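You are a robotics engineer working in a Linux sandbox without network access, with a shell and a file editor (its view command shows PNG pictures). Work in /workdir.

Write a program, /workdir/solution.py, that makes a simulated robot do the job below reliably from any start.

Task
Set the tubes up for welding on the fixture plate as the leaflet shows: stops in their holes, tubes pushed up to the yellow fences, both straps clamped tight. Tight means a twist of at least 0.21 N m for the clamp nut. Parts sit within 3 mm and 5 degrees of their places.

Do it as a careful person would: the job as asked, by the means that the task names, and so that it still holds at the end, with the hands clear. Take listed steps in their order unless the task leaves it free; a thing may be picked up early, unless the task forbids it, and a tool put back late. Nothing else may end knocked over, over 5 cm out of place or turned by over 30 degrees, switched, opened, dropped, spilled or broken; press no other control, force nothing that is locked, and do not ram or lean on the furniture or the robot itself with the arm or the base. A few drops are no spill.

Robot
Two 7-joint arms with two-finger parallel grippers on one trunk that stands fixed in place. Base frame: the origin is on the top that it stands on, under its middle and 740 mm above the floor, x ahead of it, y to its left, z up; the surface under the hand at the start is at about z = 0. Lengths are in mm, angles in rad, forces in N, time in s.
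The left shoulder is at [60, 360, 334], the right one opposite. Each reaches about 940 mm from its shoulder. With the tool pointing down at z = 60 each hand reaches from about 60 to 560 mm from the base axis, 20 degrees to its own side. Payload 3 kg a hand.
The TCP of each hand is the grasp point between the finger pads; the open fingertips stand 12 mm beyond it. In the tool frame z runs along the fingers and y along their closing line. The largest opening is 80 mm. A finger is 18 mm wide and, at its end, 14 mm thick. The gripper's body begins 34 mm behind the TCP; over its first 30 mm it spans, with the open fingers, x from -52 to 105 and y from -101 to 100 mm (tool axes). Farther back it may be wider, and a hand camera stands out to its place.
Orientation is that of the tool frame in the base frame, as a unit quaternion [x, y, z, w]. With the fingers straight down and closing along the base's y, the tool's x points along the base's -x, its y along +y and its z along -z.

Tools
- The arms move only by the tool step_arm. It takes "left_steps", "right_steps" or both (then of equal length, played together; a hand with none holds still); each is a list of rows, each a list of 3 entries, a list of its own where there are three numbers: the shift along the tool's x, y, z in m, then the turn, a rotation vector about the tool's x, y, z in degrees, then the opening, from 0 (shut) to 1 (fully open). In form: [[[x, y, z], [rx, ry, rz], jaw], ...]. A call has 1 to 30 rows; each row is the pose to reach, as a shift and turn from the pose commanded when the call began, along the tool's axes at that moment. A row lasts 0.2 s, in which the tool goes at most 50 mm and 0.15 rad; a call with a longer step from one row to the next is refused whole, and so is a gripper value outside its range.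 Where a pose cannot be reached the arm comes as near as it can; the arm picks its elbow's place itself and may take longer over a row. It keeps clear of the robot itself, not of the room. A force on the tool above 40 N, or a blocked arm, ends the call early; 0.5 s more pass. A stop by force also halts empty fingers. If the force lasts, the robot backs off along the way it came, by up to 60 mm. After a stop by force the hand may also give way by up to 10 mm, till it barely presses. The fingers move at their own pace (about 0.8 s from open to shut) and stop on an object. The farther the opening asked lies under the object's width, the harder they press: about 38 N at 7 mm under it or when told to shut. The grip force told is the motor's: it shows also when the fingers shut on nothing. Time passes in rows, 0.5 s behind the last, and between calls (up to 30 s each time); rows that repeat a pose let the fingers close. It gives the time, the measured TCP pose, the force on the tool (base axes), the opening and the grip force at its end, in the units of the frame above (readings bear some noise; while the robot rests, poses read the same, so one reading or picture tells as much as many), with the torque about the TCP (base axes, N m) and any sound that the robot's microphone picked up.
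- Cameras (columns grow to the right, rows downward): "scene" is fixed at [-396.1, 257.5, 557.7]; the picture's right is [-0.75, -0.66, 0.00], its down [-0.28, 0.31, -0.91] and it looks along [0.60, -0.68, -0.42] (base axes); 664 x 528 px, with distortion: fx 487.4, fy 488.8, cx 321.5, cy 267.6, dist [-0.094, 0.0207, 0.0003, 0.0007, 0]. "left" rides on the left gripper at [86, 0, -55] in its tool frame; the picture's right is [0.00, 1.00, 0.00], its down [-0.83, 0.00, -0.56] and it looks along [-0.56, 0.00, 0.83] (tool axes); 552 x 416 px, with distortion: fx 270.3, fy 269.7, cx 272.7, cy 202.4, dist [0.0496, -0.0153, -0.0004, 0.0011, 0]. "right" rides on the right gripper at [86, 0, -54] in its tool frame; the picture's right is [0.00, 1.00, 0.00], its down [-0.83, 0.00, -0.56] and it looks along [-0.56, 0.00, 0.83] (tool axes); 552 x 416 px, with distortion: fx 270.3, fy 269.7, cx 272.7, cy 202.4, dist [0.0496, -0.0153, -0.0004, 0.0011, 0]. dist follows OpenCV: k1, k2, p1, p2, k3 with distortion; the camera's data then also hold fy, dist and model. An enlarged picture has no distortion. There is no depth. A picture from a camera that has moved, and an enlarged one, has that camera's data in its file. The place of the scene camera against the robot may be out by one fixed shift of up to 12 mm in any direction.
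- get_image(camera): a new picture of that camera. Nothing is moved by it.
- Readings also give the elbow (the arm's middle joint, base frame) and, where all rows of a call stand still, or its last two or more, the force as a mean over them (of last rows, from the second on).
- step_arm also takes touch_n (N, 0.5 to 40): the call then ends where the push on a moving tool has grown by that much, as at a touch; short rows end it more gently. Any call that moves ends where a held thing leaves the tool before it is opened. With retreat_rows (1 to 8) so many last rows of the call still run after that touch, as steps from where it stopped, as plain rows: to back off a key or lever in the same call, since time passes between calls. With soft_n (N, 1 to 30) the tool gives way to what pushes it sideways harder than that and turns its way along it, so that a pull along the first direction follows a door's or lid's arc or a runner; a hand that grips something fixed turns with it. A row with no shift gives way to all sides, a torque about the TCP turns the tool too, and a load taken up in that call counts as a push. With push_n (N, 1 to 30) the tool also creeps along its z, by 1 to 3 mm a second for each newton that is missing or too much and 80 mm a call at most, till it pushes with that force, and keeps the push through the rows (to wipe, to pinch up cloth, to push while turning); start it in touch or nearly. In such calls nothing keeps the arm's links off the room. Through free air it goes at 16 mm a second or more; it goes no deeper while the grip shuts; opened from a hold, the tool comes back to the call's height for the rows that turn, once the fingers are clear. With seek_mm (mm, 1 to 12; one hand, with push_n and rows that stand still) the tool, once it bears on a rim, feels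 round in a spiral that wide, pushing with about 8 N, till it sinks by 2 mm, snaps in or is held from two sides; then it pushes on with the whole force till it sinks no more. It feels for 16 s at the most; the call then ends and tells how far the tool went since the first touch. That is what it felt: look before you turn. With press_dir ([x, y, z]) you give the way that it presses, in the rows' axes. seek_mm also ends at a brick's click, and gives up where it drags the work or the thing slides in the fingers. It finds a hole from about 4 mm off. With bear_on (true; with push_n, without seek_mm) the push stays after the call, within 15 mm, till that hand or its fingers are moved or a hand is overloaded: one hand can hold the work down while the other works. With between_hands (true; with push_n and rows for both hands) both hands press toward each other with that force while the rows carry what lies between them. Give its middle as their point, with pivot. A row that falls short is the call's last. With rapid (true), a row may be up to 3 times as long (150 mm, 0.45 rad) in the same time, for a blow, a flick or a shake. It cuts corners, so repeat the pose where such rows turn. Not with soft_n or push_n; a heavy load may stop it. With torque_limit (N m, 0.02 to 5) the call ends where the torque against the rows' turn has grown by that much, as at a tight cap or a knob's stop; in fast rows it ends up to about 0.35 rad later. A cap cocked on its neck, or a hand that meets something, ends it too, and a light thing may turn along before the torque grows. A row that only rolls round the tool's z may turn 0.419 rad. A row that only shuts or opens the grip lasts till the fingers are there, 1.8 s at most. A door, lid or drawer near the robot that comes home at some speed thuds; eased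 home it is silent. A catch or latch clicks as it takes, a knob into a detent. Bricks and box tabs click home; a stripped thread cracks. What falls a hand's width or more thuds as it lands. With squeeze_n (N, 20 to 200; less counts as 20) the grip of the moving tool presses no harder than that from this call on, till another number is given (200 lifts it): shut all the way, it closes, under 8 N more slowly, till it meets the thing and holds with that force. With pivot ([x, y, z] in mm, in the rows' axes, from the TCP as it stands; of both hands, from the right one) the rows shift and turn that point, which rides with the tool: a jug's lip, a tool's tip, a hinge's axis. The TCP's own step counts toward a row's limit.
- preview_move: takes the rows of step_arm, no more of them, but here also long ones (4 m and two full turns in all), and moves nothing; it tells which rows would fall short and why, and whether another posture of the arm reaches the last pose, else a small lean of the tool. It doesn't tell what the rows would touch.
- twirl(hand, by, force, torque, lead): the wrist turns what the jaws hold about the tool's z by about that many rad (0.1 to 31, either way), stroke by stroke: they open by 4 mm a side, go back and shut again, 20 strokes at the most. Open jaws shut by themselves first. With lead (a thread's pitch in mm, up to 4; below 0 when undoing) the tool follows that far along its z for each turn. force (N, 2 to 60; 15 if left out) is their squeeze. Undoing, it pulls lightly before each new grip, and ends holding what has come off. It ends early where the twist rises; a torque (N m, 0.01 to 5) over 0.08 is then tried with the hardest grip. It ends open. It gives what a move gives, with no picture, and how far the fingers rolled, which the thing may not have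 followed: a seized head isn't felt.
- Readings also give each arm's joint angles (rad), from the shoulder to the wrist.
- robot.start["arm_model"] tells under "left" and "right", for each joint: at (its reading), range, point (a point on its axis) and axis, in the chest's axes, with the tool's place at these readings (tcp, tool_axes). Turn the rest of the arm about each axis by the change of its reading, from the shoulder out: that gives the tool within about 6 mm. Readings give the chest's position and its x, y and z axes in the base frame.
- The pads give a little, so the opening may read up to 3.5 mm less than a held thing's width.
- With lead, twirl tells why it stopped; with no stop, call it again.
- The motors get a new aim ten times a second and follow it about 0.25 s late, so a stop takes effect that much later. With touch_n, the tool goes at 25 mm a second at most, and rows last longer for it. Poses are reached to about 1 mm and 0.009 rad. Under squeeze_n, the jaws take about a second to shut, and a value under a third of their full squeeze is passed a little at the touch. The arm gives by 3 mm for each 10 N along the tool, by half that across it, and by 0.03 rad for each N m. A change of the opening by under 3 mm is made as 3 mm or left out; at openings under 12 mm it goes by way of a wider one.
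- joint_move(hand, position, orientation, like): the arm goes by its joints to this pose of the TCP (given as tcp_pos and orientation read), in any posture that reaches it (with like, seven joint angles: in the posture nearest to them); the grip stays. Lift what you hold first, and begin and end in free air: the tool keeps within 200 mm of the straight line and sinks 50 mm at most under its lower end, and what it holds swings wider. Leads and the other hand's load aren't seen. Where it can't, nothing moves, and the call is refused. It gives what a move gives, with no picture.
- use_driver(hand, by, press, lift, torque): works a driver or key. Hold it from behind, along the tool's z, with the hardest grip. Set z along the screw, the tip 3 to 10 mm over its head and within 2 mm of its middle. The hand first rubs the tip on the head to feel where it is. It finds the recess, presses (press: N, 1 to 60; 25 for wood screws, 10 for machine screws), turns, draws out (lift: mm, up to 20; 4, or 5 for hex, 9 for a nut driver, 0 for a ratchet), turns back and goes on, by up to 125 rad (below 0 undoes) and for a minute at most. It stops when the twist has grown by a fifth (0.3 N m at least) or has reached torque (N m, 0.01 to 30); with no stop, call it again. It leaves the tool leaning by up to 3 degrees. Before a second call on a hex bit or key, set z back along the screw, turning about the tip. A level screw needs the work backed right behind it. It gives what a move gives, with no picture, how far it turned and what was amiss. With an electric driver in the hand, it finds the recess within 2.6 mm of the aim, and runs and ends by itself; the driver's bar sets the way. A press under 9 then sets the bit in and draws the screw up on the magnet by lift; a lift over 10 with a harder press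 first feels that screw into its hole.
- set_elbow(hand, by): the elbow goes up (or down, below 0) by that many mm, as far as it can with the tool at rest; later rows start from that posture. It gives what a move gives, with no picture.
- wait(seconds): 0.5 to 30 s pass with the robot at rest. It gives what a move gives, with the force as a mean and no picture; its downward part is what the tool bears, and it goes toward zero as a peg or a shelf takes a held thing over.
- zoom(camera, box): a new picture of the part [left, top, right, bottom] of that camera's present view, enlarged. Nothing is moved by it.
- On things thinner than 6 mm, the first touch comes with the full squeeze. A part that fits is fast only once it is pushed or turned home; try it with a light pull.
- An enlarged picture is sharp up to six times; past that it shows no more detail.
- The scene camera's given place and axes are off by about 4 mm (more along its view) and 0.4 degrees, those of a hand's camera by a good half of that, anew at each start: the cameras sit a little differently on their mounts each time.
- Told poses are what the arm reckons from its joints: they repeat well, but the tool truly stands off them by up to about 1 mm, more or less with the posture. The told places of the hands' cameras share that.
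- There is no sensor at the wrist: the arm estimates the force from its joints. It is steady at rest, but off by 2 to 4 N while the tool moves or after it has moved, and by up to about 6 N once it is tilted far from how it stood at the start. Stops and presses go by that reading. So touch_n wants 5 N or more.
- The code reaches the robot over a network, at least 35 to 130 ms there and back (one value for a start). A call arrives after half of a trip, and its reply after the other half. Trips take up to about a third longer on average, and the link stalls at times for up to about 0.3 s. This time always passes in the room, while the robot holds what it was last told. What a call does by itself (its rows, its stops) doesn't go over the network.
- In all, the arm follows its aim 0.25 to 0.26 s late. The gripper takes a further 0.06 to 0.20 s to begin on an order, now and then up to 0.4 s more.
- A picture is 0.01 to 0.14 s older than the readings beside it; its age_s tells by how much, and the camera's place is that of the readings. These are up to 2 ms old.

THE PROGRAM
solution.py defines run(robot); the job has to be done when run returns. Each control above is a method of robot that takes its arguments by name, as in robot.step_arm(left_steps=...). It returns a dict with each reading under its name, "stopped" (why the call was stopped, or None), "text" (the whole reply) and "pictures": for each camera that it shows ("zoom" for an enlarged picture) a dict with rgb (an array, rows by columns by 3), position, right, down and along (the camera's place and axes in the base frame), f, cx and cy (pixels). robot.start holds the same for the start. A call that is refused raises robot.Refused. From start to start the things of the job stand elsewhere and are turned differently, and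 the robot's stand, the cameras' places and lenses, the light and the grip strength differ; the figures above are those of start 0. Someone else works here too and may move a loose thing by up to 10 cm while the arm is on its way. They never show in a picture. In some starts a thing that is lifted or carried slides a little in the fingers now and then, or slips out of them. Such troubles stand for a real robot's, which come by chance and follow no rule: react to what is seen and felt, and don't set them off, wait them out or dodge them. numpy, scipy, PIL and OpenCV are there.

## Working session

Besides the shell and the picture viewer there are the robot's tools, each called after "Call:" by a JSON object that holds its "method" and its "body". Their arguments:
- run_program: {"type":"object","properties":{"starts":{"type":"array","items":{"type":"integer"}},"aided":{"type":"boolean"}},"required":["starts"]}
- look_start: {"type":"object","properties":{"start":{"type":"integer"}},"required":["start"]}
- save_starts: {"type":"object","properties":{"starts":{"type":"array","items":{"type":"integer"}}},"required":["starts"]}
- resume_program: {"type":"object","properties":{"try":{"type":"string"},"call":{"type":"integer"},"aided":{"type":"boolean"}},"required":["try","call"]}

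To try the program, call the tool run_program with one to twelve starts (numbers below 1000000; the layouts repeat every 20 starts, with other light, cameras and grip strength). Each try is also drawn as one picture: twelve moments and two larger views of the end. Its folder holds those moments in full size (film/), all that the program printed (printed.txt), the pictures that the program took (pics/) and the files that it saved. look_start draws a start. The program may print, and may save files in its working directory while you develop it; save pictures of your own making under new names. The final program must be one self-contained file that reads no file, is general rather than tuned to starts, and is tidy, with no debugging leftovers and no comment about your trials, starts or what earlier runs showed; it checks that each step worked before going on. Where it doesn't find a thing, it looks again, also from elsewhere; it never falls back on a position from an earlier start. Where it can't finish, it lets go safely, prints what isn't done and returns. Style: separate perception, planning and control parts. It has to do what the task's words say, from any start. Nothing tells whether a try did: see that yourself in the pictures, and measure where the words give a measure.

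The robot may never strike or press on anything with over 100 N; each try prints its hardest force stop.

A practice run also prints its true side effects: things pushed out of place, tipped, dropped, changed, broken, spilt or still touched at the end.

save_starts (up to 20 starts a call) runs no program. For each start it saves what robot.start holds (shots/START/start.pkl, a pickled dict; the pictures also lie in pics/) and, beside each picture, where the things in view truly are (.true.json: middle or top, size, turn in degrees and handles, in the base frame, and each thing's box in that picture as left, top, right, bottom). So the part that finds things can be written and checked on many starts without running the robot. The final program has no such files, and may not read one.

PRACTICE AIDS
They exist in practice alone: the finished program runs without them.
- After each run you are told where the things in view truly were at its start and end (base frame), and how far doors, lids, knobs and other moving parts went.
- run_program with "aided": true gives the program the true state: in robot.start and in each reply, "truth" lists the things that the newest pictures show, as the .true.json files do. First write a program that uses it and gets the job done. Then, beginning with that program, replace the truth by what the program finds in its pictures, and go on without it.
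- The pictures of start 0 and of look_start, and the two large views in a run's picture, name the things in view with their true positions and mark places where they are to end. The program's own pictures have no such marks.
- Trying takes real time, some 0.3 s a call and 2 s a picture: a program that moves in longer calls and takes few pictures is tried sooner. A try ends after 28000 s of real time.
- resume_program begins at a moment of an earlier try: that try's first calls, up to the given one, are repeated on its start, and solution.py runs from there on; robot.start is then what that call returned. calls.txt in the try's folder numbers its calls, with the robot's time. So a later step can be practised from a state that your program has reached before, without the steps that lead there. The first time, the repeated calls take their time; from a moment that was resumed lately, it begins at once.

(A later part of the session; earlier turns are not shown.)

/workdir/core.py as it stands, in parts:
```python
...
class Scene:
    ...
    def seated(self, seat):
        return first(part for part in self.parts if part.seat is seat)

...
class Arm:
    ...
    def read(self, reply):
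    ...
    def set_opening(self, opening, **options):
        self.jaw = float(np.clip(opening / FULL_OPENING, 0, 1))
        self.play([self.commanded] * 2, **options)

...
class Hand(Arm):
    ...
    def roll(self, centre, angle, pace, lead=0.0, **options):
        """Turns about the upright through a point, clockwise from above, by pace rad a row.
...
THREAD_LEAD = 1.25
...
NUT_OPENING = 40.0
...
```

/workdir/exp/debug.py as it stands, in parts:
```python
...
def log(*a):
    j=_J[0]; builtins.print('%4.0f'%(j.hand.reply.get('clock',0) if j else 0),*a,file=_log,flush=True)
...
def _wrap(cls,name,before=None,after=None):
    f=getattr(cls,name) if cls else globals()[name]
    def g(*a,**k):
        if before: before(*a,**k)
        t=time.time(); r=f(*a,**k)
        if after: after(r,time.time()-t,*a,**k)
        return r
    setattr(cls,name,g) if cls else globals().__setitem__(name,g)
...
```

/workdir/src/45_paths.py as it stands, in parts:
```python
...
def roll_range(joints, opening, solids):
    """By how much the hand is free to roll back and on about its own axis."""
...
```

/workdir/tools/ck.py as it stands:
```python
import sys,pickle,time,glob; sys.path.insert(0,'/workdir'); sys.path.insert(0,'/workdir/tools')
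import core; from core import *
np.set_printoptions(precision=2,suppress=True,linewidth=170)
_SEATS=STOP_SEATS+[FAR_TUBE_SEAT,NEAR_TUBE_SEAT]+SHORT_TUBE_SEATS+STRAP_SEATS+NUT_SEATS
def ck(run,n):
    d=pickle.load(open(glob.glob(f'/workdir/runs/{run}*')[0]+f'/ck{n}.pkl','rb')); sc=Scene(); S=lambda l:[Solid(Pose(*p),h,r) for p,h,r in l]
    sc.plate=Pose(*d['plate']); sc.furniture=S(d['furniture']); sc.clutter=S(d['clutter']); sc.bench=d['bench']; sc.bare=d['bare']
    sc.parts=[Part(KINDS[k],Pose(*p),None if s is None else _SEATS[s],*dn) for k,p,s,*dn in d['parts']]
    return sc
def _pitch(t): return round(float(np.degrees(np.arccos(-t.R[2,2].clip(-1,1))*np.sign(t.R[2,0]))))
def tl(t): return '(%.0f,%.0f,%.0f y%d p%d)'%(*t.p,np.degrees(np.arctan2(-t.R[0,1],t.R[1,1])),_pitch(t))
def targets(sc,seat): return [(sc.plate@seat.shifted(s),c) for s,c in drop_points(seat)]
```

```bash
cd /workdir && cat src/00_head.py src/60_control.py src/62_hand.py src/70_lookout.py exp/debug.py; cat build.sh
```

```text
"""Sets an end panel up for tack welding on the fixture plate, as the leaflet shows.

Parts: geometry, perception, planning, control and the job itself.
Lengths are in mm, angles in rad and forces in N unless a name says otherwise.
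"""
import itertools
import re
from dataclasses import dataclass, field, replace
from functools import lru_cache

import cv2
import numpy as np
from scipy.optimize import least_squares
from scipy.sparse.csgraph import dijkstra
from scipy.spatial.transform import Rotation


# ======================================================================================
# Control
# ======================================================================================

ROW_TURN = 0.13
MAX_ROWS = 30
TOUCH, FIRM_TOUCH = 8.0, 13.0
SEATED = 2.0             # how far above the end of a way the hand may come to a stand
PECKS = np.vstack([(0, 0, 0), 0.9 * circle(5)[[0, 2, 4, 1, 3]]])


class Arm:
    """One arm: keeps its latest readings and turns wanted poses into calls."""

    def __init__(self, robot, side):
        self.robot, self.side = robot, side
        self.read(robot.start)
        self.commanded = self.pose
        self.jaw = min(self.opening / FULL_OPENING, 1.0)

    def read(self, reply):
        name = self.side + "_"
        self.reply = reply
        self.pose = Pose(reply[name + "tcp_pos"],
                         Rotation.from_quat(reply[name + "orientation"]).as_matrix())
        self.joints = np.array(reply[name + "joint angles"], float)
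        self.opening = float(reply[name + "gripper_width"])
        self.force = np.array(reply.get(name + "mean force", reply[name + "contact_force"]), float)
        self.torque = np.array(reply[name + "torque"], float)

    @property
    def is_blocked(self):
        return "blocked" in (self.reply.get("stopped") or "")

    def rows(self, targets, step):
        """Rows that lead from the commanded pose through the targets in straight lines."""
        rows, last = [], self.commanded
        for target in targets:
            twist = last.twist_to(target)
            count = int(max(np.linalg.norm(twist[:3]) / step,
                            np.linalg.norm(twist[3:]) / ROW_TURN)) + 1
            rows += [last.nudged(twist * (k + 1) / count) for k in range(count)]
            last = target
        return rows

    def encode(self, poses):
        twists = [self.commanded.twist_to(pose) for pose in poses]
        return {self.side + "_steps": [[(t[:3] / 1000).tolist(), np.degrees(t[3:]).tolist(),
                                        self.jaw] for t in twists]}

    def play(self, poses, **options):
        """Runs the rows; False if they were stopped or fell short."""
        for begin in range(0, len(poses), MAX_ROWS):
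            part = poses[begin:begin + MAX_ROWS]
            self.read(self.robot.step_arm(**self.encode(part), **options))
            if self.reply["stopped"] or "out of reach" in self.reply["text"]:
                self.commanded = self.pose
                return False
            self.commanded = self.pose if "push_n" in options else part[-1]
        return True

    def move(self, *targets, step=20.0, rest=0, **options):
        """Moves in straight lines, by at most step mm a row, and rests for some rows."""
        rows = self.rows(targets, step)
        return self.play(rows + rows[-1:] * rest, **options)

    def reaches(self, *targets):
        """Asks the controller whether it could move through the targets."""
        rows = self.rows(targets, 12.0)
        rows = [rows[int(k)] for k in np.linspace(0, len(rows) - 1, min(len(rows), MAX_ROWS))]
        return "fall short" not in self.robot.preview_move(**self.encode(rows))["text"]

    def set_opening(self, opening, **options):
        self.jaw = float(np.clip(opening / FULL_OPENING, 0, 1))
        self.play([self.commanded] * 2, **options)

    def swing_to(self, joints, halvings=4):
        """Goes to a posture by its joints, in shorter legs if a long one is refused.

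        False if it is refused even so, or stopped.
        """
        tool = Postures(joints).tool()
        try:
            self.read(self.robot.joint_move(
                hand=self.side, position=tool.p.tolist(),
                orientation=Rotation.from_matrix(tool.R).as_quat().tolist(), like=joints.tolist()))
        except self.robot.Refused:
            return halvings > 0 and all(self.swing_to(posture, halvings - 1)
                                        for posture in ((self.joints + joints) / 2, joints))
        self.commanded = self.pose if self.reply["stopped"] else tool
        return not self.reply["stopped"]


class Hand(Arm):
    """The working arm, which moves among things, grips them and carries a camera."""

    def __init__(self, robot):
        super().__init__(robot, "right")
        self.mount = np.zeros(6)     # how the camera truly sits, against how it is told to
        self.wood = None
        self.held = None             # a part, with its pose in the tool's frame
        self.way_out = []            # poses that lead back into free air

    def view_of(self, picture):
        if self.wood is None:
            self.wood = wood_chroma(picture)
        return View(picture, self.pose, self.opening, self.wood, self.mount)

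    def look(self):
        return self.view_of(self.robot.get_image(camera=self.side)["pictures"][self.side])

    @property
    def load(self):
        return self.held.balls if self.held else NO_LOAD

    def check_hold(self):
        if self.held and self.opening < self.held.kind.width - 6:
            kind, self.held = self.held.kind, None
            raise Trouble(f"the {kind.name} is not in the fingers")

    def travel(self, station, solids):
        """Goes through free air to the first pose of a station."""
        self.withdraw()
        if not self.held and abs(self.opening - station.opening) > 1.0:
            self.set_opening(station.opening)
        costs = station.costs + 0.5 * joint_distance(station.postures, self.joints)
        for _ in range(3):
            goal = station.postures[costs.argmin()]
            path = PathFinder(solids, self.opening, self.load, self.joints, goal).find()
            if path and all(map(self.take_leg, path)):
                return
            costs = costs + 3.0 * (joint_distance(station.postures, goal) < 0.5)
        raise Misfit("there is no free path for the arm")

    def take_leg(self, joints):
        """False if the leg is refused. Where the arm meets something, it goes back."""
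        before = self.joints
        arrived = self.swing_to(joints)
        self.check_hold()
        if not arrived and self.joints is not before and self.reply["stopped"]:
            reason = self.reply["stopped"]
            self.swing_to(before)
            raise Trouble(f"the arm met something on its way ({reason})")
        return arrived

    def sink(self, *targets, step, firm_below=np.inf):
        """Goes down through the targets till it touches; if that is low enough, it tries firmly."""
        if self.move(*targets, step=step, rest=1, touch_n=TOUCH):
            return True
        if self.is_blocked or self.pose.p[2] > targets[-1].p[2] + firm_below:
            return False
        return self.move(*(pose for pose in targets[:-1] if pose.p[2] < self.pose.p[2] - 1),
                         targets[-1], step=min(step, 3), rest=1, touch_n=FIRM_TOUCH)

    def descend(self, way, pause=4.0, firm_below=np.inf):
        """Follows a way down, and tells by how much it ended above the last pose."""
        self.way_out = way[-2::-1]
        return self.close_in(way, pause, firm_below)

    def close_in(self, way, pause, firm_below):
        """Pauses shortly before the end of a way, and corrects for how far it is off there."""
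        if self.sink(*way[:-1], way[-1].shifted(pause * UP), step=5):
            wanted = way[-1] @ self.pose.inverse() @ self.commanded
            self.sink(wanted.shifted(pause * UP), wanted, step=2.5, firm_below=firm_below)
        self.check_hold()
        return self.pose.p[2] - way[-1].p[2]

    def peck(self, way, depth):
        """Puts a pin into its hole; if it lands on the rim, it is lifted and tried a little aside."""
        above, inside = depth + 3.5, depth - 4
        gap = self.descend(way, above, inside)
        for aside in PECKS:
            if inside < gap < above and not self.is_blocked:
                gap = self.close_in([way[-1].shifted(aside)], above, inside)

    def tuck_in(self, way, entry, *further):
        """Follows a way down whose last stretch leads through some poses in light contact."""
        if self.descend([*way[:-1], entry], 9) < SEATED:
            correction = self.commanded @ entry.inverse()
            if self.move(*(correction @ pose for pose in further), step=1.6, touch_n=FIRM_TOUCH):
                self.sink(correction @ way[-1], step=2.5, firm_below=12)

    def creep(self, goal, heading, lever):
        """Closes the last small gap to a pose, so that no point within the lever goes past it."""
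        for _ in range(4):
            askew = abs(goal.R[2] @ goal.twist_to(self.pose)[3:])
            missing = (goal.p - self.pose.p) @ heading - lever * askew
            step = min(0.75 * missing, 1.0, (goal.p - self.commanded.p) @ heading + 0.3)
            if step > 0.18 and missing < 3.5:
                self.move(self.commanded.shifted(step * heading), rest=1)

    def withdraw(self):
        """Goes back into free air the way it came."""
        way, self.way_out = self.way_out, []
        if way:
            sideways = (self.commanded.p - way[0].p) * (1, 1, 0)
            above = Pose(way[0].p + sideways, self.commanded.R)
            if not self.move(above, *way[1:], step=12):
                self.check_hold()
                self.move(above, *way[1:], step=6)
            self.check_hold()

    def grasp(self, kind, pose):
        self.set_opening(0.0)
        self.held = Part(kind, pose)
        self.check_hold()

    def release(self, opening):
        """Lets go, and tells where the part was."""
        pose, self.held = self.pose @ self.held.pose, None
        self.set_opening(opening)
        return pose

    def bear_down(self, force, *targets, **options):
        """Presses straight down with a force, standing still or moving through the targets."""
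        rows = self.rows(targets, 4.0) if targets else [self.commanded] * 3
        for begin in range(0, len(rows), MAX_ROWS):
            down = (self.commanded.R.T @ -UP).tolist()
            level = (self.commanded.p[2] - rows[begin].p[2]) * UP
            if not self.play([row.shifted(level) for row in rows[begin:begin + MAX_ROWS]],
                             push_n=force, press_dir=down, **options):
                return False
        return True

    def feel_for_stud(self):
        if not self.is_blocked:
            self.bear_down(12, seek_mm=4)

    def roll(self, centre, angle, pace, lead=0.0, **options):
        """Turns about the upright through a point, clockwise from above, by pace rad a row.

        It goes down by the lead for each full turn, and tells how far it has turned.
        """
        if abs(angle) < 0.05:
            return 0.0
        start = Pose(centre, tool_axes(self.commanded.yaw + np.pi))
        turns, before = np.linspace(0, angle, int(abs(angle) / pace) + 2)[1:], self.pose.yaw
        rows = [start @ Pose(turn * lead / (2 * np.pi) * UP, rot_z(turn)) for turn in turns]
        self.play(rows + rows[-1:], **options)
        return wrap(before - self.pose.yaw - angle / 2) + angle / 2


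def rest_left_arm(robot):
    arm = Arm(robot, "left")
    raised = arm.pose.shifted((LEFT_HAND_REST[2] - arm.pose.p[2]) * UP)
    if not arm.move(raised, Pose(LEFT_HAND_REST, arm.pose.R), step=45):
        raise Trouble("the left arm did not get out of the way")


# ======================================================================================
# The job: looking round
# ======================================================================================

ANYTHING_ON_THE_BENCH = block((-2000, 2000), (-2000, 2000), (0, TALLEST))
ANY_LOW_THING = block((-2000, 2000), (-2000, 2000), (0, 70))
SURVEY_SHIFTS = ((0, 0), (-50, 45), (25, 85), (-85, 0))
CALIBRATION_VIEWS = ((0, 30, 200), (-90, 30, 250), (180, 20, 230), (90, 0, 190), (0, 0, 190),
                     (-90, 0, 190))      # yaw and pitch in degrees, distance


class Lookout:
    """Takes the hand camera round and keeps the scene up to date."""

    def __init__(self, hand, planner):
        self.hand, self.planner, self.scene = hand, planner, planner.scene

    def view(self, point, distance, yaws, pitches, solids):
        """A list of one view of the point, or of none if the camera cannot get there."""
        station = self.planner.viewing(np.array(point, float), distance, yaws, pitches, solids)
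        if station is None:
            return []
        try:
            self.hand.travel(station, solids)
        except Misfit:
            return []
        return [self.hand.look()]

    def high_view(self, x, y, yaw, height=450):
        scene = self.scene
        solids = (scene.solids() + [ANY_LOW_THING] if scene.parts
                  else wall_solids(scene.bench) + [ANYTHING_ON_THE_BENCH])
        return self.view((x, y, 0), height, (yaw, yaw + 45, yaw - 45), (34, 22, 10), solids)

    def find_fixture(self):
        """Until the walls are seen, only the room that the arm takes up counts as free."""
        arm = Postures(self.hand.joints)
        x, y, _, radius = np.hstack([arm.link_balls(), arm.on_tool(COARSE_HAND_BALLS)])[0].T
        self.scene.bench = np.array([(0, max(*(x + radius), 650)), (min(*(y - radius), -600), 0)])
        views = []
        for x, y in ((280, -400), (280, -250), (330, -470), (280, -50)):
            views += self.high_view(x, y, 0, 480)
            self.scene.plate = find_plate(views[-1:])
            if self.scene.plate:
                return views[-1:]
        raise Trouble("the fixture plate is not to be seen")

    def sweep(self, views, exploring=False, shift=(0, 0)):
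        """Adds views from above that cover the job's share of the bench."""
        x, y, _ = self.scene.plate((-85, -110, 0))
        for stand in range(len(views), 6):
            if exploring:
                self.scene.bench = find_bench(views)
            (_, back), (right, _) = self.scene.bench
            stands = [(x, y, 0), (x, right + 190, 0), (x + 240, y, 180),
                      (back - 190, right + 170, 180), (back - 190, y + 400, 180),
                      (x - 40, y + 400, 0)]
            views += self.high_view(*(stands[stand] + np.r_[shift, 0]))
        return views

    def first_survey(self):
        """Finds the fixed things, calibrates the camera on the plate, then finds the parts."""
        scene = self.scene
        views = self.sweep(self.find_fixture(), exploring=True)
        self.find_furniture(views)
        close = [view for yaw, pitch, distance in CALIBRATION_VIEWS for view in self.view(
            scene.plate((-30, -125, 0)), distance, yaw + np.array([0, 30, -30]),
            (pitch, pitch + 15), scene.furniture + [ANY_LOW_THING])]
        self.hand.mount, scene.plate = calibrate(views + close, scene.plate)
        self.find_furniture(views)
        self.take_stock(views)
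        if not scene.is_complete:
            self.survey(1)

    def find_furniture(self, views):
        scene = self.scene
        scene.bench = find_bench(views)
        scene.furniture = fixture_solids(scene.plate) + wall_solids(scene.bench)
        scene.furniture += filter(None, [find_block(views, scene.plate)])
        scene.furniture += find_leaflets(views, scene.bench, scene.furniture + ROBOT_BASES)

    def take_stock(self, views):
        scene = self.scene
        scene.parts = [p for p in scene.parts if p.seat is not None] + find_parts(views, scene)
        for tube, seat in itertools.product(scene.loose(LONG_TUBE), SEATS[LONG_TUBE]):
            if not scene.seated(seat) and np.less(scene.off_seat(tube, seat), (60, 25, 0.15)).all():
                tube.seat = seat
        scene.clutter = []
        scene.clutter = find_clutter(views, scene.bench, scene.solids()[1:] + ROBOT_BASES)
        scene.bare = find_bare_bench(views, scene)

    def survey(self, attempt=0):
        """Finds the parts anew, from further places as long as one is missing."""
        views = []
        for k in range(attempt, attempt + 2):
            views += self.sweep([], shift=SURVEY_SHIFTS[k % len(SURVEY_SHIFTS)])
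            self.review_seats(views)
            self.take_stock(views)
            if self.scene.is_complete:
                return

    def review_seats(self, views):
        """Finds out which seats are taken; False if a part has left its seat."""
        scene, all_there = self.scene, True
        for kind, seat in ((kind, seat) for kind in KINDS for seat in SEATS[kind]):
            part = scene.seated(seat)
            if not part and kind in (LONG_TUBE, NUT):
                continue
            fit = settle(part or Part(kind, scene.plate @ seat, seat), views, scene.solids(part), 5.0)
            if fit.seen < 0.35:
                continue
            if part and fit.match < (0.3 if kind is NUT else 0.55):
                scene.unseat(part)
                all_there = False
            elif part and not kind.is_round:
                if kind is LONG_TUBE and np.abs(fit.part.ends - part.ends).max() > 2.5:
                    scene.reopen(part)
                part.pose = fit.part.pose
            elif not part and fit.match > 0.78 and np.less(
                    scene.off_seat(fit.part, seat), (5, 5, 0.1)).all():
                scene.parts.append(fit.part)
        return all_there

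    def check_fixture(self):
        """Looks the fixture over from close by, for parts that are not down in their seats."""
        scene = self.scene
        views = [view for y, yaw in ((-35, 0), (-125, 180), (-165, 0))
                 for view in self.view(scene.plate((-50, y, 25)), 230, yaw + np.array([0, 30, -30, 180]),
                                       (26, 14, 34), scene.solids())]
        for view in views:
            view.camera = view.camera.shifted(-plate_shift(view, scene))
        for part in scene.parts:
            fit = part.seat and part.kind is not NUT and len(views) > 1 and unseated(part, views, scene)
            if fit:
                part.pose = fit.part.pose
                scene.unseat(part)
                raise Misfit(f"{part} is not down in its place")
        if not self.review_seats(views):
            raise Trouble("a part has left its place")

    def remeasure(self, part):
        """Corrects the poses of a part under the hand and of its neighbours."""
        views = [self.hand.look()]
        for other in sorted(self.scene.loose(), key=lambda p: p is part):
            if other is not part and clearance(part.balls[None], other.solids)[0] < 50:
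                fit = fit_part(other, views, self.scene.solids(other), ON_A_LEVEL, 4.0)
                if fit.match > 0.8 and fit.seen > 0.6:
                    other.pose = fit.part.pose
        fit = settle(part, views, self.scene.solids(part))
        if fit.match < (0.25 if part.seat else 0.45 if part.kind is STOP else 0.6) or fit.seen < 0.15:
            raise Trouble(f"{part} is no longer there")
        part.pose = fit.part.pose

    def measure_held(self, exactly):
        """Corrects the held part's pose in the hand, and returns the view."""
        hand = self.hand
        part = Part(hand.held.kind, hand.pose @ hand.held.pose)
        views = [hand.look()]
        fit = fit_held(part, views)
        if fit.match > (0.4 if part.kind is STOP else 0.5):
            hand.held.pose = hand.pose.inverse() @ fit.part.pose
        elif exactly:
            raise Trouble(f"the {part.kind.name} sits askew in the fingers")
        return views[0]

    def inspect(self, part):
        """Measures a part on the fixture from above."""
        solids, along = self.scene.solids(), np.degrees(part.pose.yaw)
        views = self.view(part.pose.p, 130 + part.kind.size[0] / 2.5,
                          along + np.array([90, -90, 60, -60, 120, -120, 0, 180]), (26, 14, 34), solids)
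        if not views:
            raise Trouble(f"{part} cannot be looked at")
        fit = settle(part, views, self.scene.solids(part))
        if fit.match < 0.6:
            raise Trouble(f"{part} is not to be seen where it was put")
        part.pose = fit.part.pose.shifted(-plate_shift(views[0], self.scene))


# ---- development only: logging to log.txt and saving of views ----
import pickle, time, builtins
np.set_printoptions(precision=2,suppress=True,linewidth=200)
_log=open('log.txt','w'); _J=[None]; _n=[0]
def log(*a):
    j=_J[0]; builtins.print('%4.0f'%(j.hand.reply.get('clock',0) if j else 0),*a,file=_log,flush=True)
def print(*a):
    log('PRINT',*a)
    if a[0][:1].isupper(): builtins.print(a[0][:130])
def _wrap(cls,name,before=None,after=None):
    f=getattr(cls,name) if cls else globals()[name]
    def g(*a,**k):
        if before: before(*a,**k)
        t=time.time(); r=f(*a,**k)
        if after: after(r,time.time()-t,*a,**k)
        return r
    setattr(cls,name,g) if cls else globals().__setitem__(name,g)
def _why(a): return re.sub(r'stopped |\(right hand\)|; the commanded pose.*|the force on the tool ','',a.reply['stopped'] or '')[:170]+' '.join(re.findall(r'[^\n]*out of reach[^\n]*',a.reply['text']))[:150]
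def _pitch(t): return round(float(np.degrees(np.arccos(-t.R[2,2].clip(-1,1))*np.sign(t.R[2,0]))))
def _tool(t): return '(%.0f,%.0f,%.1f y%d p%d)'%(*t.p,np.degrees(np.arctan2(-t.R[0,1],t.R[1,1])),_pitch(t))
def _keep(v,dt,h,p):
    _n[0]+=1; v.n=_n[0]; d=dict(p); d.update(tool_p=h.pose.p,tool_R=h.pose.R,q=h.joints,opening=h.opening,mount=h.mount,wood=h.wood)
    j=_J[0]; d['parts']=[(x.kind.name,x.pose.p,x.pose.R,x.seat is not None) for x in j.scene.parts]; d['plate']=j.scene.plate and (j.scene.plate.p,j.scene.plate.R)
    d['held']=h.held and (h.held.kind.name,h.held.pose.p,h.held.pose.R)
    pickle.dump(d,open('v%03d.pkl'%_n[0],'wb'))
_wrap(Job,'run',lambda j:_J.__setitem__(0,j)); _wrap(Hand,'view_of',after=_keep)
_wrap(Lookout,'take_stock',after=lambda r,dt,l,v:log('stock v%d'%_n[0],'%.0fs'%dt,[len(l.scene.loose(k)) for k in KINDS],'plate',l.scene.plate.p,'clutter',[c.pose.p.round().tolist() for c in l.scene.clutter if c.pose.p[1]<l.scene.plate.p[1]+330]))
_SEATS=STOP_SEATS+[FAR_TUBE_SEAT,NEAR_TUBE_SEAT]+SHORT_TUBE_SEATS+STRAP_SEATS+NUT_SEATS
def _dump(j):
    sc=j.scene; P=lambda p:(p.p,p.R); S=lambda l:[(P(s.pose),s.half,s.rounding) for s in l]
    return dict(plate=P(sc.plate),furniture=S(sc.furniture),clutter=S(sc.clutter),bench=sc.bench,bare=sc.bare,mount=j.hand.mount,wood=j.hand.wood,clock=j.hand.reply.get('clock'),
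        parts=[(KINDS.index(p.kind),P(p.pose),p.seat and [s is p.seat for s in _SEATS].index(True),p.done) for p in sc.parts])
def _load(j,d):
    sc=j.scene; S=lambda l:[Solid(Pose(*p),h,r) for p,h,r in l]
    sc.plate=Pose(*d['plate']); sc.furniture=S(d['furniture']); sc.clutter=S(d['clutter']); sc.bench=d['bench']; sc.bare=d['bare']; j.hand.mount=d['mount']; j.hand.wood=d['wood']
    sc.parts=[Part(KINDS[k],Pose(*p),None if s is None else _SEATS[s],*dn) for k,p,s,*dn in d['parts']]
_ck=[0]
def _checkpoint(j,k,s):
    _ck[0]+=1; log('== put_in',k.name,s.p,'ck%d'%_ck[0]); pickle.dump(_dump(j),open('ck%d.pkl'%_ck[0],'wb'))
_wrap(Job,'put_in',_checkpoint); _wrap(Job,'tighten',lambda j,k,s:log('== tighten'))
if 'CHECKPOINT' in globals():
    import base64
    Lookout.first_survey=lambda l:_load(_J[0],pickle.loads(base64.b64decode(CHECKPOINT)))
    rest_left_arm=lambda robot:None
_wrap(Job,'pick',lambda j,t:log('pick',t.part,'cost %.1f %.1f %.1f'%(t.grip.cost,t.pick.cost,t.place.cost),_tool(t.pick.tool),'->',_tool(t.place.tool),'open',t.pick.opening,t.place.opening),lambda r,dt,j,t:log('  picked w',j.hand.opening,'F',j.hand.force))
_wrap(None,'settle',after=lambda r,dt,p,v,s,*a:len(v)<3 and log('  settle v%d'%v[0].n,p.kind.name,'m %.2f s %.2f'%(r.match,r.seen),'d',r.part.pose.p-p.pose.p,'at',r.part.pose.p,'e %.2f'%r.ends))
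_wrap(None,'fit_held',after=lambda r,dt,p,v:log('  held v%d'%v[0].n,'m %.2f s %.2f'%(r.match,r.seen),'d',(r.part.pose.p-p.pose.p)@v[0].tool.R,'deg',np.degrees(Rotation.from_matrix(r.part.pose.R@p.pose.R.T).as_rotvec()@v[0].tool.R),'e %.2f'%r.ends))
_wrap(None,'plate_shift',after=lambda r,dt,v,s:log('  shift',r[:2]))
_wrap(Hand,'close_in',after=lambda r,dt,h,w,*a,**k:log('  descend gap %.1f'%r,'off',(h.pose.p-w[-1].p)[:2],'cmd',h.commanded.p-w[-1].p,'deg %.2f'%np.degrees(np.linalg.norm(h.pose.twist_to(w[-1])[3:])),'F',h.force,_why(h)))
_wrap(Hand,'bear_down',after=lambda r,dt,h,*a,**k:log('  bear',r,k,h.pose.p,'F',h.force,_why(h)))
_wrap(Lookout,'inspect',after=lambda r,dt,l,p,*a:log('  inspect v%d'%_n[0],p.kind.name,l.scene.plate.inverse()(p.pose.p)-(p.seat.p if p.seat else 0),'deg %.2f'%np.degrees(wrap(p.pose.yaw-l.scene.plate.yaw,np.pi/2))))
_wrap(Job,"shove",lambda j,s,**b:log("shove",b,s.station.opening,s.part,s.target.p-s.part.pose.p,_tool(s.station.way[2]),'cost %.1f'%s.station.cost))
_wrap(Job,'rake',lambda j,r:log('rake',r.part,r.stroke.target.p-r.part.pose.p,_tool(r.stroke.station.way[2]),'cost %.1f'%r.stroke.cost))
_wrap(Job,'drag',lambda j,s:log('drag',s.part,s.target.p-s.part.pose.p,_tool(s.station.way[2]),'cost %.1f'%s.station.cost))
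_wrap(Arm,'play',after=lambda r,dt,a,p,**k:((not r and 'push_n' not in k and 'torque_limit' not in k) or k.get('touch_n',0)>10) and log('  play',r,a.pose.p,'want',p[-1].p,'F',a.force,_why(a)))
_wrap(Arm,'swing_to',after=lambda r,dt,a,q,*x:(not r or np.abs(a.joints-q).max()>0.2) and log('  swing',r,q,a.joints,a.reply['stopped']))
_wrap(Planner,'freeing',after=lambda r,dt,pl,p,*a:log('freeing',p,type(r).__name__,r and r.part,'%.0fs'%dt))
_wrap(Hand,'roll',after=lambda r,dt,h,c,a,*x,**k:'torque_limit' in k and (h.reply['stopped'] or abs(r-a)>0.1 or a<2) and log('  roll %.2f of %.2f'%(r,a),h.pose.p,'T',h.torque[2],k['torque_limit'],_why(h)[:50]))
_wrap(Job,'tighten',after=lambda r,dt,j,k,s:log('  tight',j.hand.pose.p,j.hand.joints))
_wrap(Lookout,'review_seats',after=lambda r,dt,l,v:log('  review v%d'%_n[0],r,' '.join('%s(%.1f,%.1f,%.1f)'%(p.kind.name[:2],*(l.scene.plate.inverse()(p.pose.p)-p.seat.p)[:2],np.degrees(l.scene.off_seat(p,p.seat)[2])) for p in l.scene.parts if p.seat and not p.kind.is_round)))
_wrap(Hand,'creep',after=lambda r,dt,h,g,d,l:log('  creep left %.2f'%((g.p-h.pose.p)@d),'cmd %.2f'%((g.p-h.commanded.p)@d),'deg %.2f'%np.degrees(g.R[2]@g.twist_to(h.pose)[3:]),'F',h.force))
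_wrap(Hand,'tuck_in',after=lambda r,dt,h,w,*a:log('  tucked',h.pose.p-w[-1].p,'F',h.force,'T',h.torque,_why(h)))
#!/bin/bash
# usage: build.sh [extra files appended]
cd /workdir; cat src/*.py "$@" > solution.py; cat src/*.py > core.py; python3 -m py_compile solution.py
```

```bash
cd /workdir && grep -h -i "twirl" runs/02[3-7]*/log.txt runs/02[3-7]*/printed.txt 2>/dev/null | cut -c1-1200 | head -12
```

```text
 915 PRINT twirl right_tcp_pos: [314.9, -364.9, 78.4] right_orientation: [0.99, -0.143, 0.002, -0.005] right_contact_force: [-0.9, 1.1, 1.3] right_mean force: [-1.23, 1.15, 1.26] right_torque: [-0.11, -0.15, -0.05] right_gripper_width: 45.1 right_finger_force: 0.0 right_joint angles: [-0.73, 0.271, 0.88, 2.683, 2.506, -0.34, 1.025] right_elbow: [203.0, -403.0, 624.0] chest position: [0.1, -0.1, 334.1] chest axes: [[1.0, 0.0, 0.0], [0.0, 1.0, 0.0], [0.0, 0.0, 1.0]] fingers rolled: 6.301 strokes: 3
 978 PRINT twirl right_tcp_pos: [314.5, -365.3, 75.8] right_orientation: [0.782, -0.623, 0.005, -0.009] right_contact_force: [-2.2, 1.4, -0.7] right_mean force: [-2.26, 1.41, -1.1] right_torque: [-0.19, -0.33, -0.15] right_gripper_width: 44.8 right_finger_force: 0.0 right_joint angles: [-0.387, 0.22, 0.456, 2.648, 2.824, -0.291, 1.709] right_elbow: [204.0, -380.1, 625.9] chest position: [0.1, -0.1, 334.1] chest axes: [[1.0, 0.0, 0.0], [0.0, 1.0, 0.0], [0.0, 0.0, 1.0]] fingers rolled: 16.755 strokes: 6
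1056 PRINT twirl right_tcp_pos: [314.7, -365.0, 72.1] right_orientation: [0.733, 0.681, 0.008, 0.0] right_contact_force: [0.2, 1.5, 0.5] right_mean force: [0.32, 1.74, 0.49] right_torque: [-0.15, -0.02, -0.19] right_gripper_width: 44.5 right_finger_force: 0.0 right_joint angles: [-0.981, 0.393, 1.201, 2.779, 2.063, -0.405, -0.269] right_elbow: [206.1, -440.9, 614.9] chest position: [0.1, -0.1, 334.1] chest axes: [[1.0, 0.0, 0.0], [0.0, 1.0, 0.0], [0.0, 0.0, 1.0]] fingers rolled: 14.87 strokes: 8 stopped: the twist at the wrist rose to the torque asked for
1068 PRINT twirl right_tcp_pos: [314.8, -364.5, 71.8] right_orientation: [0.752, 0.659, 0.006, -0.002] right_contact_force: [-0.4, 0.8, 0.4] right_mean force: [-0.26, 0.78, 0.47] right_torque: [-0.09, -0.14, -0.29] right_gripper_width: 44.8 right_finger_force: 0.1 right_joint angles: [-0.967, 0.394, 1.185, 2.77, 2.08, -0.408, -0.227] right_elbow: [208.1, -440.0, 614.0] chest position: [0.1, -0.1, 334.1] chest axes: [[1.0, 0.0, 0.0], [0.0, 1.0, 0.0], [0.0, 0.0, 1.0]] fingers rolled: 0.017 strokes: 2 stopped: the twist at the wrist rose to the torque asked for
1121 PRINT twirl right_tcp_pos: [314.6, -514.4, 78.2] right_orientation: [0.267, 0.964, -0.003, -0.004] right_contact_force: [-0.3, 1.3, 0.3] right_mean force: [0.0, 1.22, 0.61] right_torque: [-0.1, -0.13, -0.08] right_gripper_width: 45.4 right_finger_force: 0.1 right_joint angles: [-1.866, -0.154, 1.543, 2.983, 0.71, 0.225, -0.482] right_elbow: [152.1, -340.0, 647.1] chest position: [0.1, -0.1, 334.1] chest axes: [[1.0, 0.0, 0.0], [0.0, 1.0, 0.0], [0.0, 0.0, 1.0]] fingers rolled: 6.301 strokes: 4
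1188 PRINT twirl right_tcp_pos: [312.7, -512.4, 83.5] right_orientation: [1.0, -0.016, -0.006, 0.0] right_contact_force: [-1.9, -0.1, 0.6] right_mean force: [-1.88, -0.12, 0.98] right_torque: [0.09, -0.3, -0.17] right_gripper_width: 45.4 right_finger_force: 0.0 right_joint angles: [-1.747, -0.218, 1.461, 2.978, 0.831, 0.291, 2.07] right_elbow: [150.9, -315.8, 643.9] chest position: [0.1, -0.1, 334.1] chest axes: [[1.0, 0.0, 0.0], [0.0, 1.0, 0.0], [0.0, 0.0, 1.0]] fingers rolled: 18.326 strokes: 7
1191 PRINT twirl right_tcp_pos: [312.9, -513.4, 84.4] right_orientation: [1.0, -0.017, -0.005, 0.0] right_contact_force: [-2.0, 1.0, 0.5] right_mean force: [-1.93, 1.05, 0.62] right_torque: [-0.08, -0.21, -0.16] right_gripper_width: 0.0 right_finger_force: 2.2 right_joint angles: [-1.738, -0.222, 1.45, 2.978, 0.834, 0.295, 2.066] right_elbow: [150.9, -314.9, 644.0] chest position: [0.1, -0.1, 334.1] chest axes: [[1.0, 0.0, 0.0], [0.0, 1.0, 0.0], [0.0, 0.0, 1.0]] fingers rolled: 0.0 strokes: 0 stopped: the jaws are shut, and hold nothing
1193 PRINT twirl right_tcp_pos: [312.9, -513.4, 84.4] right_orientation: [1.0, -0.016, -0.005, 0.0] right_contact_force: [-1.9, 1.2, 0.6] right_mean force: [-1.93, 1.04, 0.61] right_torque: [-0.1, -0.21, -0.17] right_gripper_width: 0.0 right_finger_force: 2.3 right_joint angles: [-1.738, -0.222, 1.45, 2.978, 0.834, 0.295, 2.066] right_elbow: [150.9, -314.9, 644.0] chest position: [0.1, -0.1, 334.1] chest axes: [[1.0, 0.0, 0.0], [0.0, 1.0, 0.0], [0.0, 0.0, 1.0]] fingers rolled: 0.0 strokes: 0 stopped: the jaws are shut, and hold nothing
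twirl
twirl
twirl
twirl
```

```bash
cd /workdir && grep -n -i "twirl" runs/025*/calls.txt | head -20; ls runs/025*/ | grep -v '^v[0-9]' | head -40; grep -n "twirl" -r runs/025*/*.py /tmp/src_0* 2>/dev/null | head
```

```text
runs/025_start7/calls.txt:474:474 915.4 s twirl
runs/025_start7/calls.txt:475:475 978.0 s twirl
runs/025_start7/calls.txt:476:476 1055.7 s twirl
runs/025_start7/calls.txt:477:477 1067.8 s twirl
runs/025_start7/calls.txt:492:492 1120.6 s twirl
runs/025_start7/calls.txt:493:493 1187.6 s twirl
runs/025_start7/calls.txt:494:494 1191.2 s twirl
runs/025_start7/calls.txt:495:495 1193.2 s twirl
runs/025_start0/:
calls.txt
ck1.pkl
ck10.pkl
ck11.pkl
ck12.pkl
ck13.pkl
ck2.pkl
ck3.pkl
ck4.pkl
ck5.pkl
ck6.pkl
ck7.pkl
ck8.pkl
ck9.pkl
film.png
log.txt
printed.txt
solution.py

runs/025_start5/:
calls.txt
ck1.pkl
ck2.pkl
ck3.pkl
ck4.pkl
ck5.pkl
ck6.pkl
film.png
log.txt
printed.txt
solution.py

runs/025_start7/:
calls.txt
ck1.pkl
ck10.pkl
ck11.pkl
ck12.pkl
ck13.pkl
runs/025_start0/solution.py:1812:    def twirl(self, angle, **options):
runs/025_start0/solution.py:1813:        self.read(self.robot.twirl(hand=self.side, by=angle, **options))
runs/025_start0/solution.py:2144:            text = hand.twirl(by, lead=THREAD_LEAD, torque=CLAMP_TWIST)
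runs/025_start0/solution.py:2145:            print("twirl", text[text.index("right_tcp_pos"):].replace("\n", " "))
runs/025_start5/solution.py:1812:    def twirl(self, angle, **options):
runs/025_start5/solution.py:1813:        self.read(self.robot.twirl(hand=self.side, by=angle, **options))
runs/025_start5/solution.py:2144:            text = hand.twirl(by, lead=THREAD_LEAD, torque=CLAMP_TWIST)
runs/025_start5/solution.py:2145:            print("twirl", text[text.index("right_tcp_pos"):].replace("\n", " "))
runs/025_start7/solution.py:1812:    def twirl(self, angle, **options):
runs/025_start7/solution.py:1813:        self.read(self.robot.twirl(hand=self.side, by=angle, **options))
```

```bash
cd /workdir && tail -30 runs/035_start67/printed.txt | cut -c1-400; ls runs/035_start67 | grep -v '^v[0-9]' | grep -v ck; grep -n "roll\|tight" runs/035_start67/log.txt | cut -c1-160 | head -80
```

```text
Looking again: the stop at (348, -755) is no longer there.
Looking again: the nut at (315, -365) does not get tight on its strap.
Looking again: the nut at (315, -365) does not get tight on its strap.
The tubes are set up and both straps are clamped.
calls.txt
film
film.png
log.txt
pics
printed.txt
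solution.py
212: 766 == tighten
215: 859   roll 2.99 of 3.30 [ 315.4 -365.1   73.8] T 0.32 0.42 in row 27 : the torque grew by the amount asked
216: 927   roll 0.45 of 3.30 [ 314.8 -364.6   70.7] T 0.12 0.28 in row 5 : the torque grew by the amount asked
217: 933   roll 0.53 of 3.30 [ 315.1 -365.2   71. ] T 0.22 0.28 in row 6 : the torque grew by the amount asked
218: 946   roll 3.22 of 3.30 [ 314.8 -365.2   70.2] T 0.16 0.28 in row 29 : the torque grew by the amount asked
219: 988 PRINT Looking again: the nut at (315, -365) does not get tight on its strap.
222:1016 == tighten
226:1045   roll 0.32 of 3.30 [ 314.4 -364.8   71.2] T 0.09 0.42 in row 4 : the torque grew by the amount asked
227:1049   roll 0.08 of 3.30 [ 314.8 -365.    71. ] T 0.43 0.42 in row 3 : the torque grew by the amount asked
228:1068   roll 0.03 of 3.30 [ 314.9 -364.7   71.2] T 0.29 0.28 in row 2 : the torque grew by the amount asked
229:1074   roll 0.76 of 3.30 [ 315.  -365.1   70.5] T 0.3 0.28 in row 8 : the torque grew by the amount asked
230:1128 PRINT Looking again: the nut at (315, -365) does not get tight on its strap.
233:1162 == tighten
236:1203   roll 0.05 of 3.30 [ 315.  -365.3   70.6] T 0.13 0.28 in row 2 : the torque grew by the amount asked
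237:1209   roll 0.42 of 3.30 [ 314.8 -365.4   71.5] T 0.12 0.28 in row 5 : the torque grew by the amount asked
238:1215   roll 0.39 of 3.30 [ 314.9 -365.1   71.2] T 0.14 0.28 in row 5 : the torque grew by the amount asked
239:1216   tight [ 314.9 -365.1   71.2] [ 0.53  0.27 -0.72  2.67 -2.54 -0.32 -1.9 ]
250:1254 == tighten
253:1397   roll 2.29 of 3.30 [ 315.2 -514.9   71.1] T -0.07 0.42 in row 20 : the torque grew by the amount asked
254:1418   roll 0.05 of 3.30 [ 315.2 -515.1   71.8] T 0.0 0.28 in row 2 : the torque grew by the amount asked
255:1423   roll 0.33 of 3.30 [ 315.5 -515.1   71.7] T 0.05 0.28 in row 4 : the torque grew by the amount asked
256:1428   roll 0.30 of 3.30 [ 315.5 -515.1   71.8] T 0.42 0.28 in row 4 : the torque grew by the amount asked
257:1429   tight [ 315.5 -515.1   71.8] [ 1.23  0.6  -1.39  2.89  1.37  0.6  -1.87]
```

```bash
cd /workdir && grep -n "CLAMP_TWIST" runs/025_start7/solution.py; sed -n 2135,2160p runs/025_start7/solution.py; cat tools/resume.py; ls exp; cat shots/0/pics/*scene*.true.json | head -60
```

```text
1959:CLAMP_TWIST = 0.35       # N m
2144:            text = hand.twirl(by, lead=THREAD_LEAD, torque=CLAMP_TWIST)
            if stroke is None:
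                raise Trouble(f"there is no room to push {part}")
            self.shove(stroke)
        raise Trouble(f"{part} does not go home")

    def screw_down(self, seat):
        hand = self.hand
        hand.held = None
        for by in (6.3, 25, 25, 12):
            text = hand.twirl(by, lead=THREAD_LEAD, torque=CLAMP_TWIST)
            print("twirl", text[text.index("right_tcp_pos"):].replace("\n", " "))
        self.scene.parts.append(Part(NUT, self.scene.plate @ seat, seat))
        hand.withdraw()

    def attempt(self, step, *arguments):
        """Does a step; after trouble it frees the hand, looks round and tries again."""
        for attempt in range(ATTEMPTS):
            try:
                return step(*arguments)
            except Misfit as misfit:
                print(f"Planning anew: {misfit}.")
            except Trouble as trouble:
                print(f"Looking again: {trouble}.")
                self.hand.withdraw()
                if self.hand.held:
                    self.set_aside()
# usage: resume.py RUN_startS CK [extras] -> builds solution.py that resumes at a checkpoint; prints the call number
import sys,glob,pickle,base64,subprocess
d=glob.glob('/workdir/runs/%s*'%sys.argv[1])[0]; raw=open(d+'/ck%s.pkl'%sys.argv[2],'rb').read(); clock=pickle.loads(raw)['clock']
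open('/tmp/ck.py','w').write('\nCHECKPOINT=%r\n'%base64.b64encode(raw))
subprocess.run(['./build.sh','/tmp/ck.py','exp/debug.py']+sys.argv[3:],cwd='/workdir')
L=[l.split() for l in open(d+'/calls.txt') if l[0].isdigit()]
print(d.split('/')[-1],'call',[l for l in L if float(l[1])<=clock+0.051 and l[3] not in('get_image','zoom','preview_move')][-1])
collect.py
common.py
debug.py
probe.py
probe_jm.py
probe_shape.py
survey.py
touch.py
truth.py
{"time_s": 0.0, "things": [{"name": "long tube", "centre": [454.0, -92.0, 13.0], "size": [275.0, 25.0, 25.0], "yaw": 9.0, "tilt": 0, "foot_top_z": [0.0, 25.0], "box": [79, 313, 175, 370]}, {"name": "long tube", "centre": [318.0, -186.0, 13.0], "size": [275.0, 25.0, 25.0], "yaw": 1.0, "tilt": 0, "foot_top_z": [0.0, 25.0], "box": [157, 314, 252, 382]}, {"name": "short tube", "centre": [191.0, -261.0, 13.0], "size": [124.0, 25.0, 25.0], "yaw": -8.0, "tilt": 0, "foot_top_z": [0.0, 25.0], "box": [249, 334, 298, 377]}, {"name": "short tube", "centre": [404.0, -257.0, 13.0], "size": [124.0, 25.0, 25.0], "yaw": -177.0, "tilt": 0, "foot_top_z": [0.0, 25.0], "box": [182, 301, 218, 332]}, {"name": "short tube", "centre": [515.0, -806.0, 13.0], "size": [124.0, 25.0, 25.0], "yaw": 179.0, "tilt": 0, "foot_top_z": [0.0, 25.0], "box": [312, 227, 347, 246]}, {"name": "round stop", "centre": [87.0, -527.0, 17.0], "size": [24.0, 24.0, 34.0], "yaw": -150.0, "tilt": 0, "foot_top_z": [0.0, 35.0], "box": [393, 309, 402, 322]}, {"name": "round stop", "centre": [168.0, -803.0, 17.0], "size": [24.0, 24.0, 34.0], "yaw": -122.0, "tilt": 0, "foot_top_z": [0.0, 35.0], "box": [424, 260, 433, 274]}, {"name": "round stop", "centre": [37.0, -731.0, 17.0], "size": [24.0, 24.0, 34.0], "yaw": -91.0, "tilt": 0, "foot_top_z": [0.0, 35.0], "box": [455, 284, 467, 300]}, {"name":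 "round stop", "centre": [163.0, -556.0, 17.0], "size": [24.0, 24.0, 34.0], "yaw": -136.0, "tilt": 0, "foot_top_z": [0.0, 35.0]}, {"name": "round stop", "centre": [93.0, -780.0, 17.0], "size": [24.0, 24.0, 34.0], "yaw": 41.0, "tilt": 0, "foot_top_z": [0.0, 35.0], "box": [444, 270, 454, 285]}, {"name": "round stop", "centre": [68.0, -592.0, 17.0], "size": [24.0, 24.0, 34.0], "yaw": -51.0, "tilt": 0, "foot_top_z": [0.0, 35.0], "box": [414, 301, 425, 317]}, {"name": "clamp strap", "centre": [458.0, -704.0, 6.0], "size": [22.0, 170.0, 12.0], "yaw": -85.0, "tilt": 0, "foot_top_z": [0.0, 12.0], "box": [296, 243, 335, 260]}, {"name": "clamp strap", "centre": [415.0, -752.0, 6.0], "size": [22.0, 170.0, 12.0], "yaw": -92.0, "tilt": 0, "foot_top_z": [0.0, 12.0], "box": [320, 242, 340, 253]}, {"name": "clamp nut", "centre": [491.0, -436.0, 6.0], "size": [30.0, 30.0, 12.0], "yaw": -119.0, "tilt": 0, "foot_top_z": [0.0, 12.0]}, {"name": "clamp nut", "centre": [472.0, -543.0, 6.0], "size": [30.0, 30.0, 12.0], "yaw": 152.0, "tilt": 0, "foot_top_z": [0.0, 12.0], "box": [272, 266, 281, 271]}, {"name": "stop block", "centre": [260.0, -765.0, 9.0], "size": [150.0, 96.0, 18.0], "yaw": -90.0, "tilt": 0, "foot_top_z": [0.0, 18.0], "box": [394, 252, 421, 280]}]}
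```

```bash
cd /workdir && cat > exp/nut.py <<'EOF'

def _nut_truth(j,nut):
    r=j.robot.get_image(camera='right')
    t=r.get('truth') or []
    if isinstance(t,dict): t=t.get('things') or sum([v if isinstance(v,list) else v.get('things',[]) for v in t.values()],[])
    c=[x for x in t if 'nut' in x['name'] and np.linalg.norm(np.array(x['centre'][:2])-nut.pose.p[:2])<10]
    return c and (c[0]['yaw'],c[0]['centre'][2])
def _mean_T(j,n=10):
    T=[]
    for _ in range(n):
        j.hand.read(j.robot.wait(seconds=0.5)); T.append(j.hand.torque[2])
    return '%.3f+-%.3f'%(np.mean(T),np.std(T))
def _experiment(r,dt,j,k,s):
    h=j.hand; nut=j.scene.seated(s)
    try:
        log('  X truth',_nut_truth(j,nut),'open T',_mean_T(j))
        centre=h.commanded.p.copy()
        back,on=roll_range(h.joints,48,j.scene.furniture)
        h.roll(centre,np.clip(on-3.3,back,0),0.35)
        h.set_opening(0.0); log('  X shut T',_mean_T(j),'finger',h.reply['right_finger_force'],h.opening)
        for a in (0.15,0.3):
            h.roll(centre,a,0.05); log('  X rolled',a,'T',_mean_T(j),_nut_truth(j,nut))
        h.set_opening(NUT_OPENING); log('  X open T',_mean_T(j),_nut_truth(j,nut))
        for tq in (0.25,0.3,0.35,0.45):
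            h.read(j.robot.twirl(hand='right',by=1.0,force=60,torque=tq,lead=THREAD_LEAD)); h.commanded=h.pose
            t=h.reply['text']; log('  X twirl',tq,t[t.index('fingers rolled'):].replace('\n',' ')[:250],re.findall(r'sound[^\n]*',t),h.pose.p,_nut_truth(j,nut))
        h.jaw=h.opening/80
    except Exception as e:
        import traceback; log('  X fail',traceback.format_exc())
_wrap(Job,'tighten',after=_experiment)
EOF
./build.sh exp/debug.py exp/nut.py && echo ok
```

```text
ok
```

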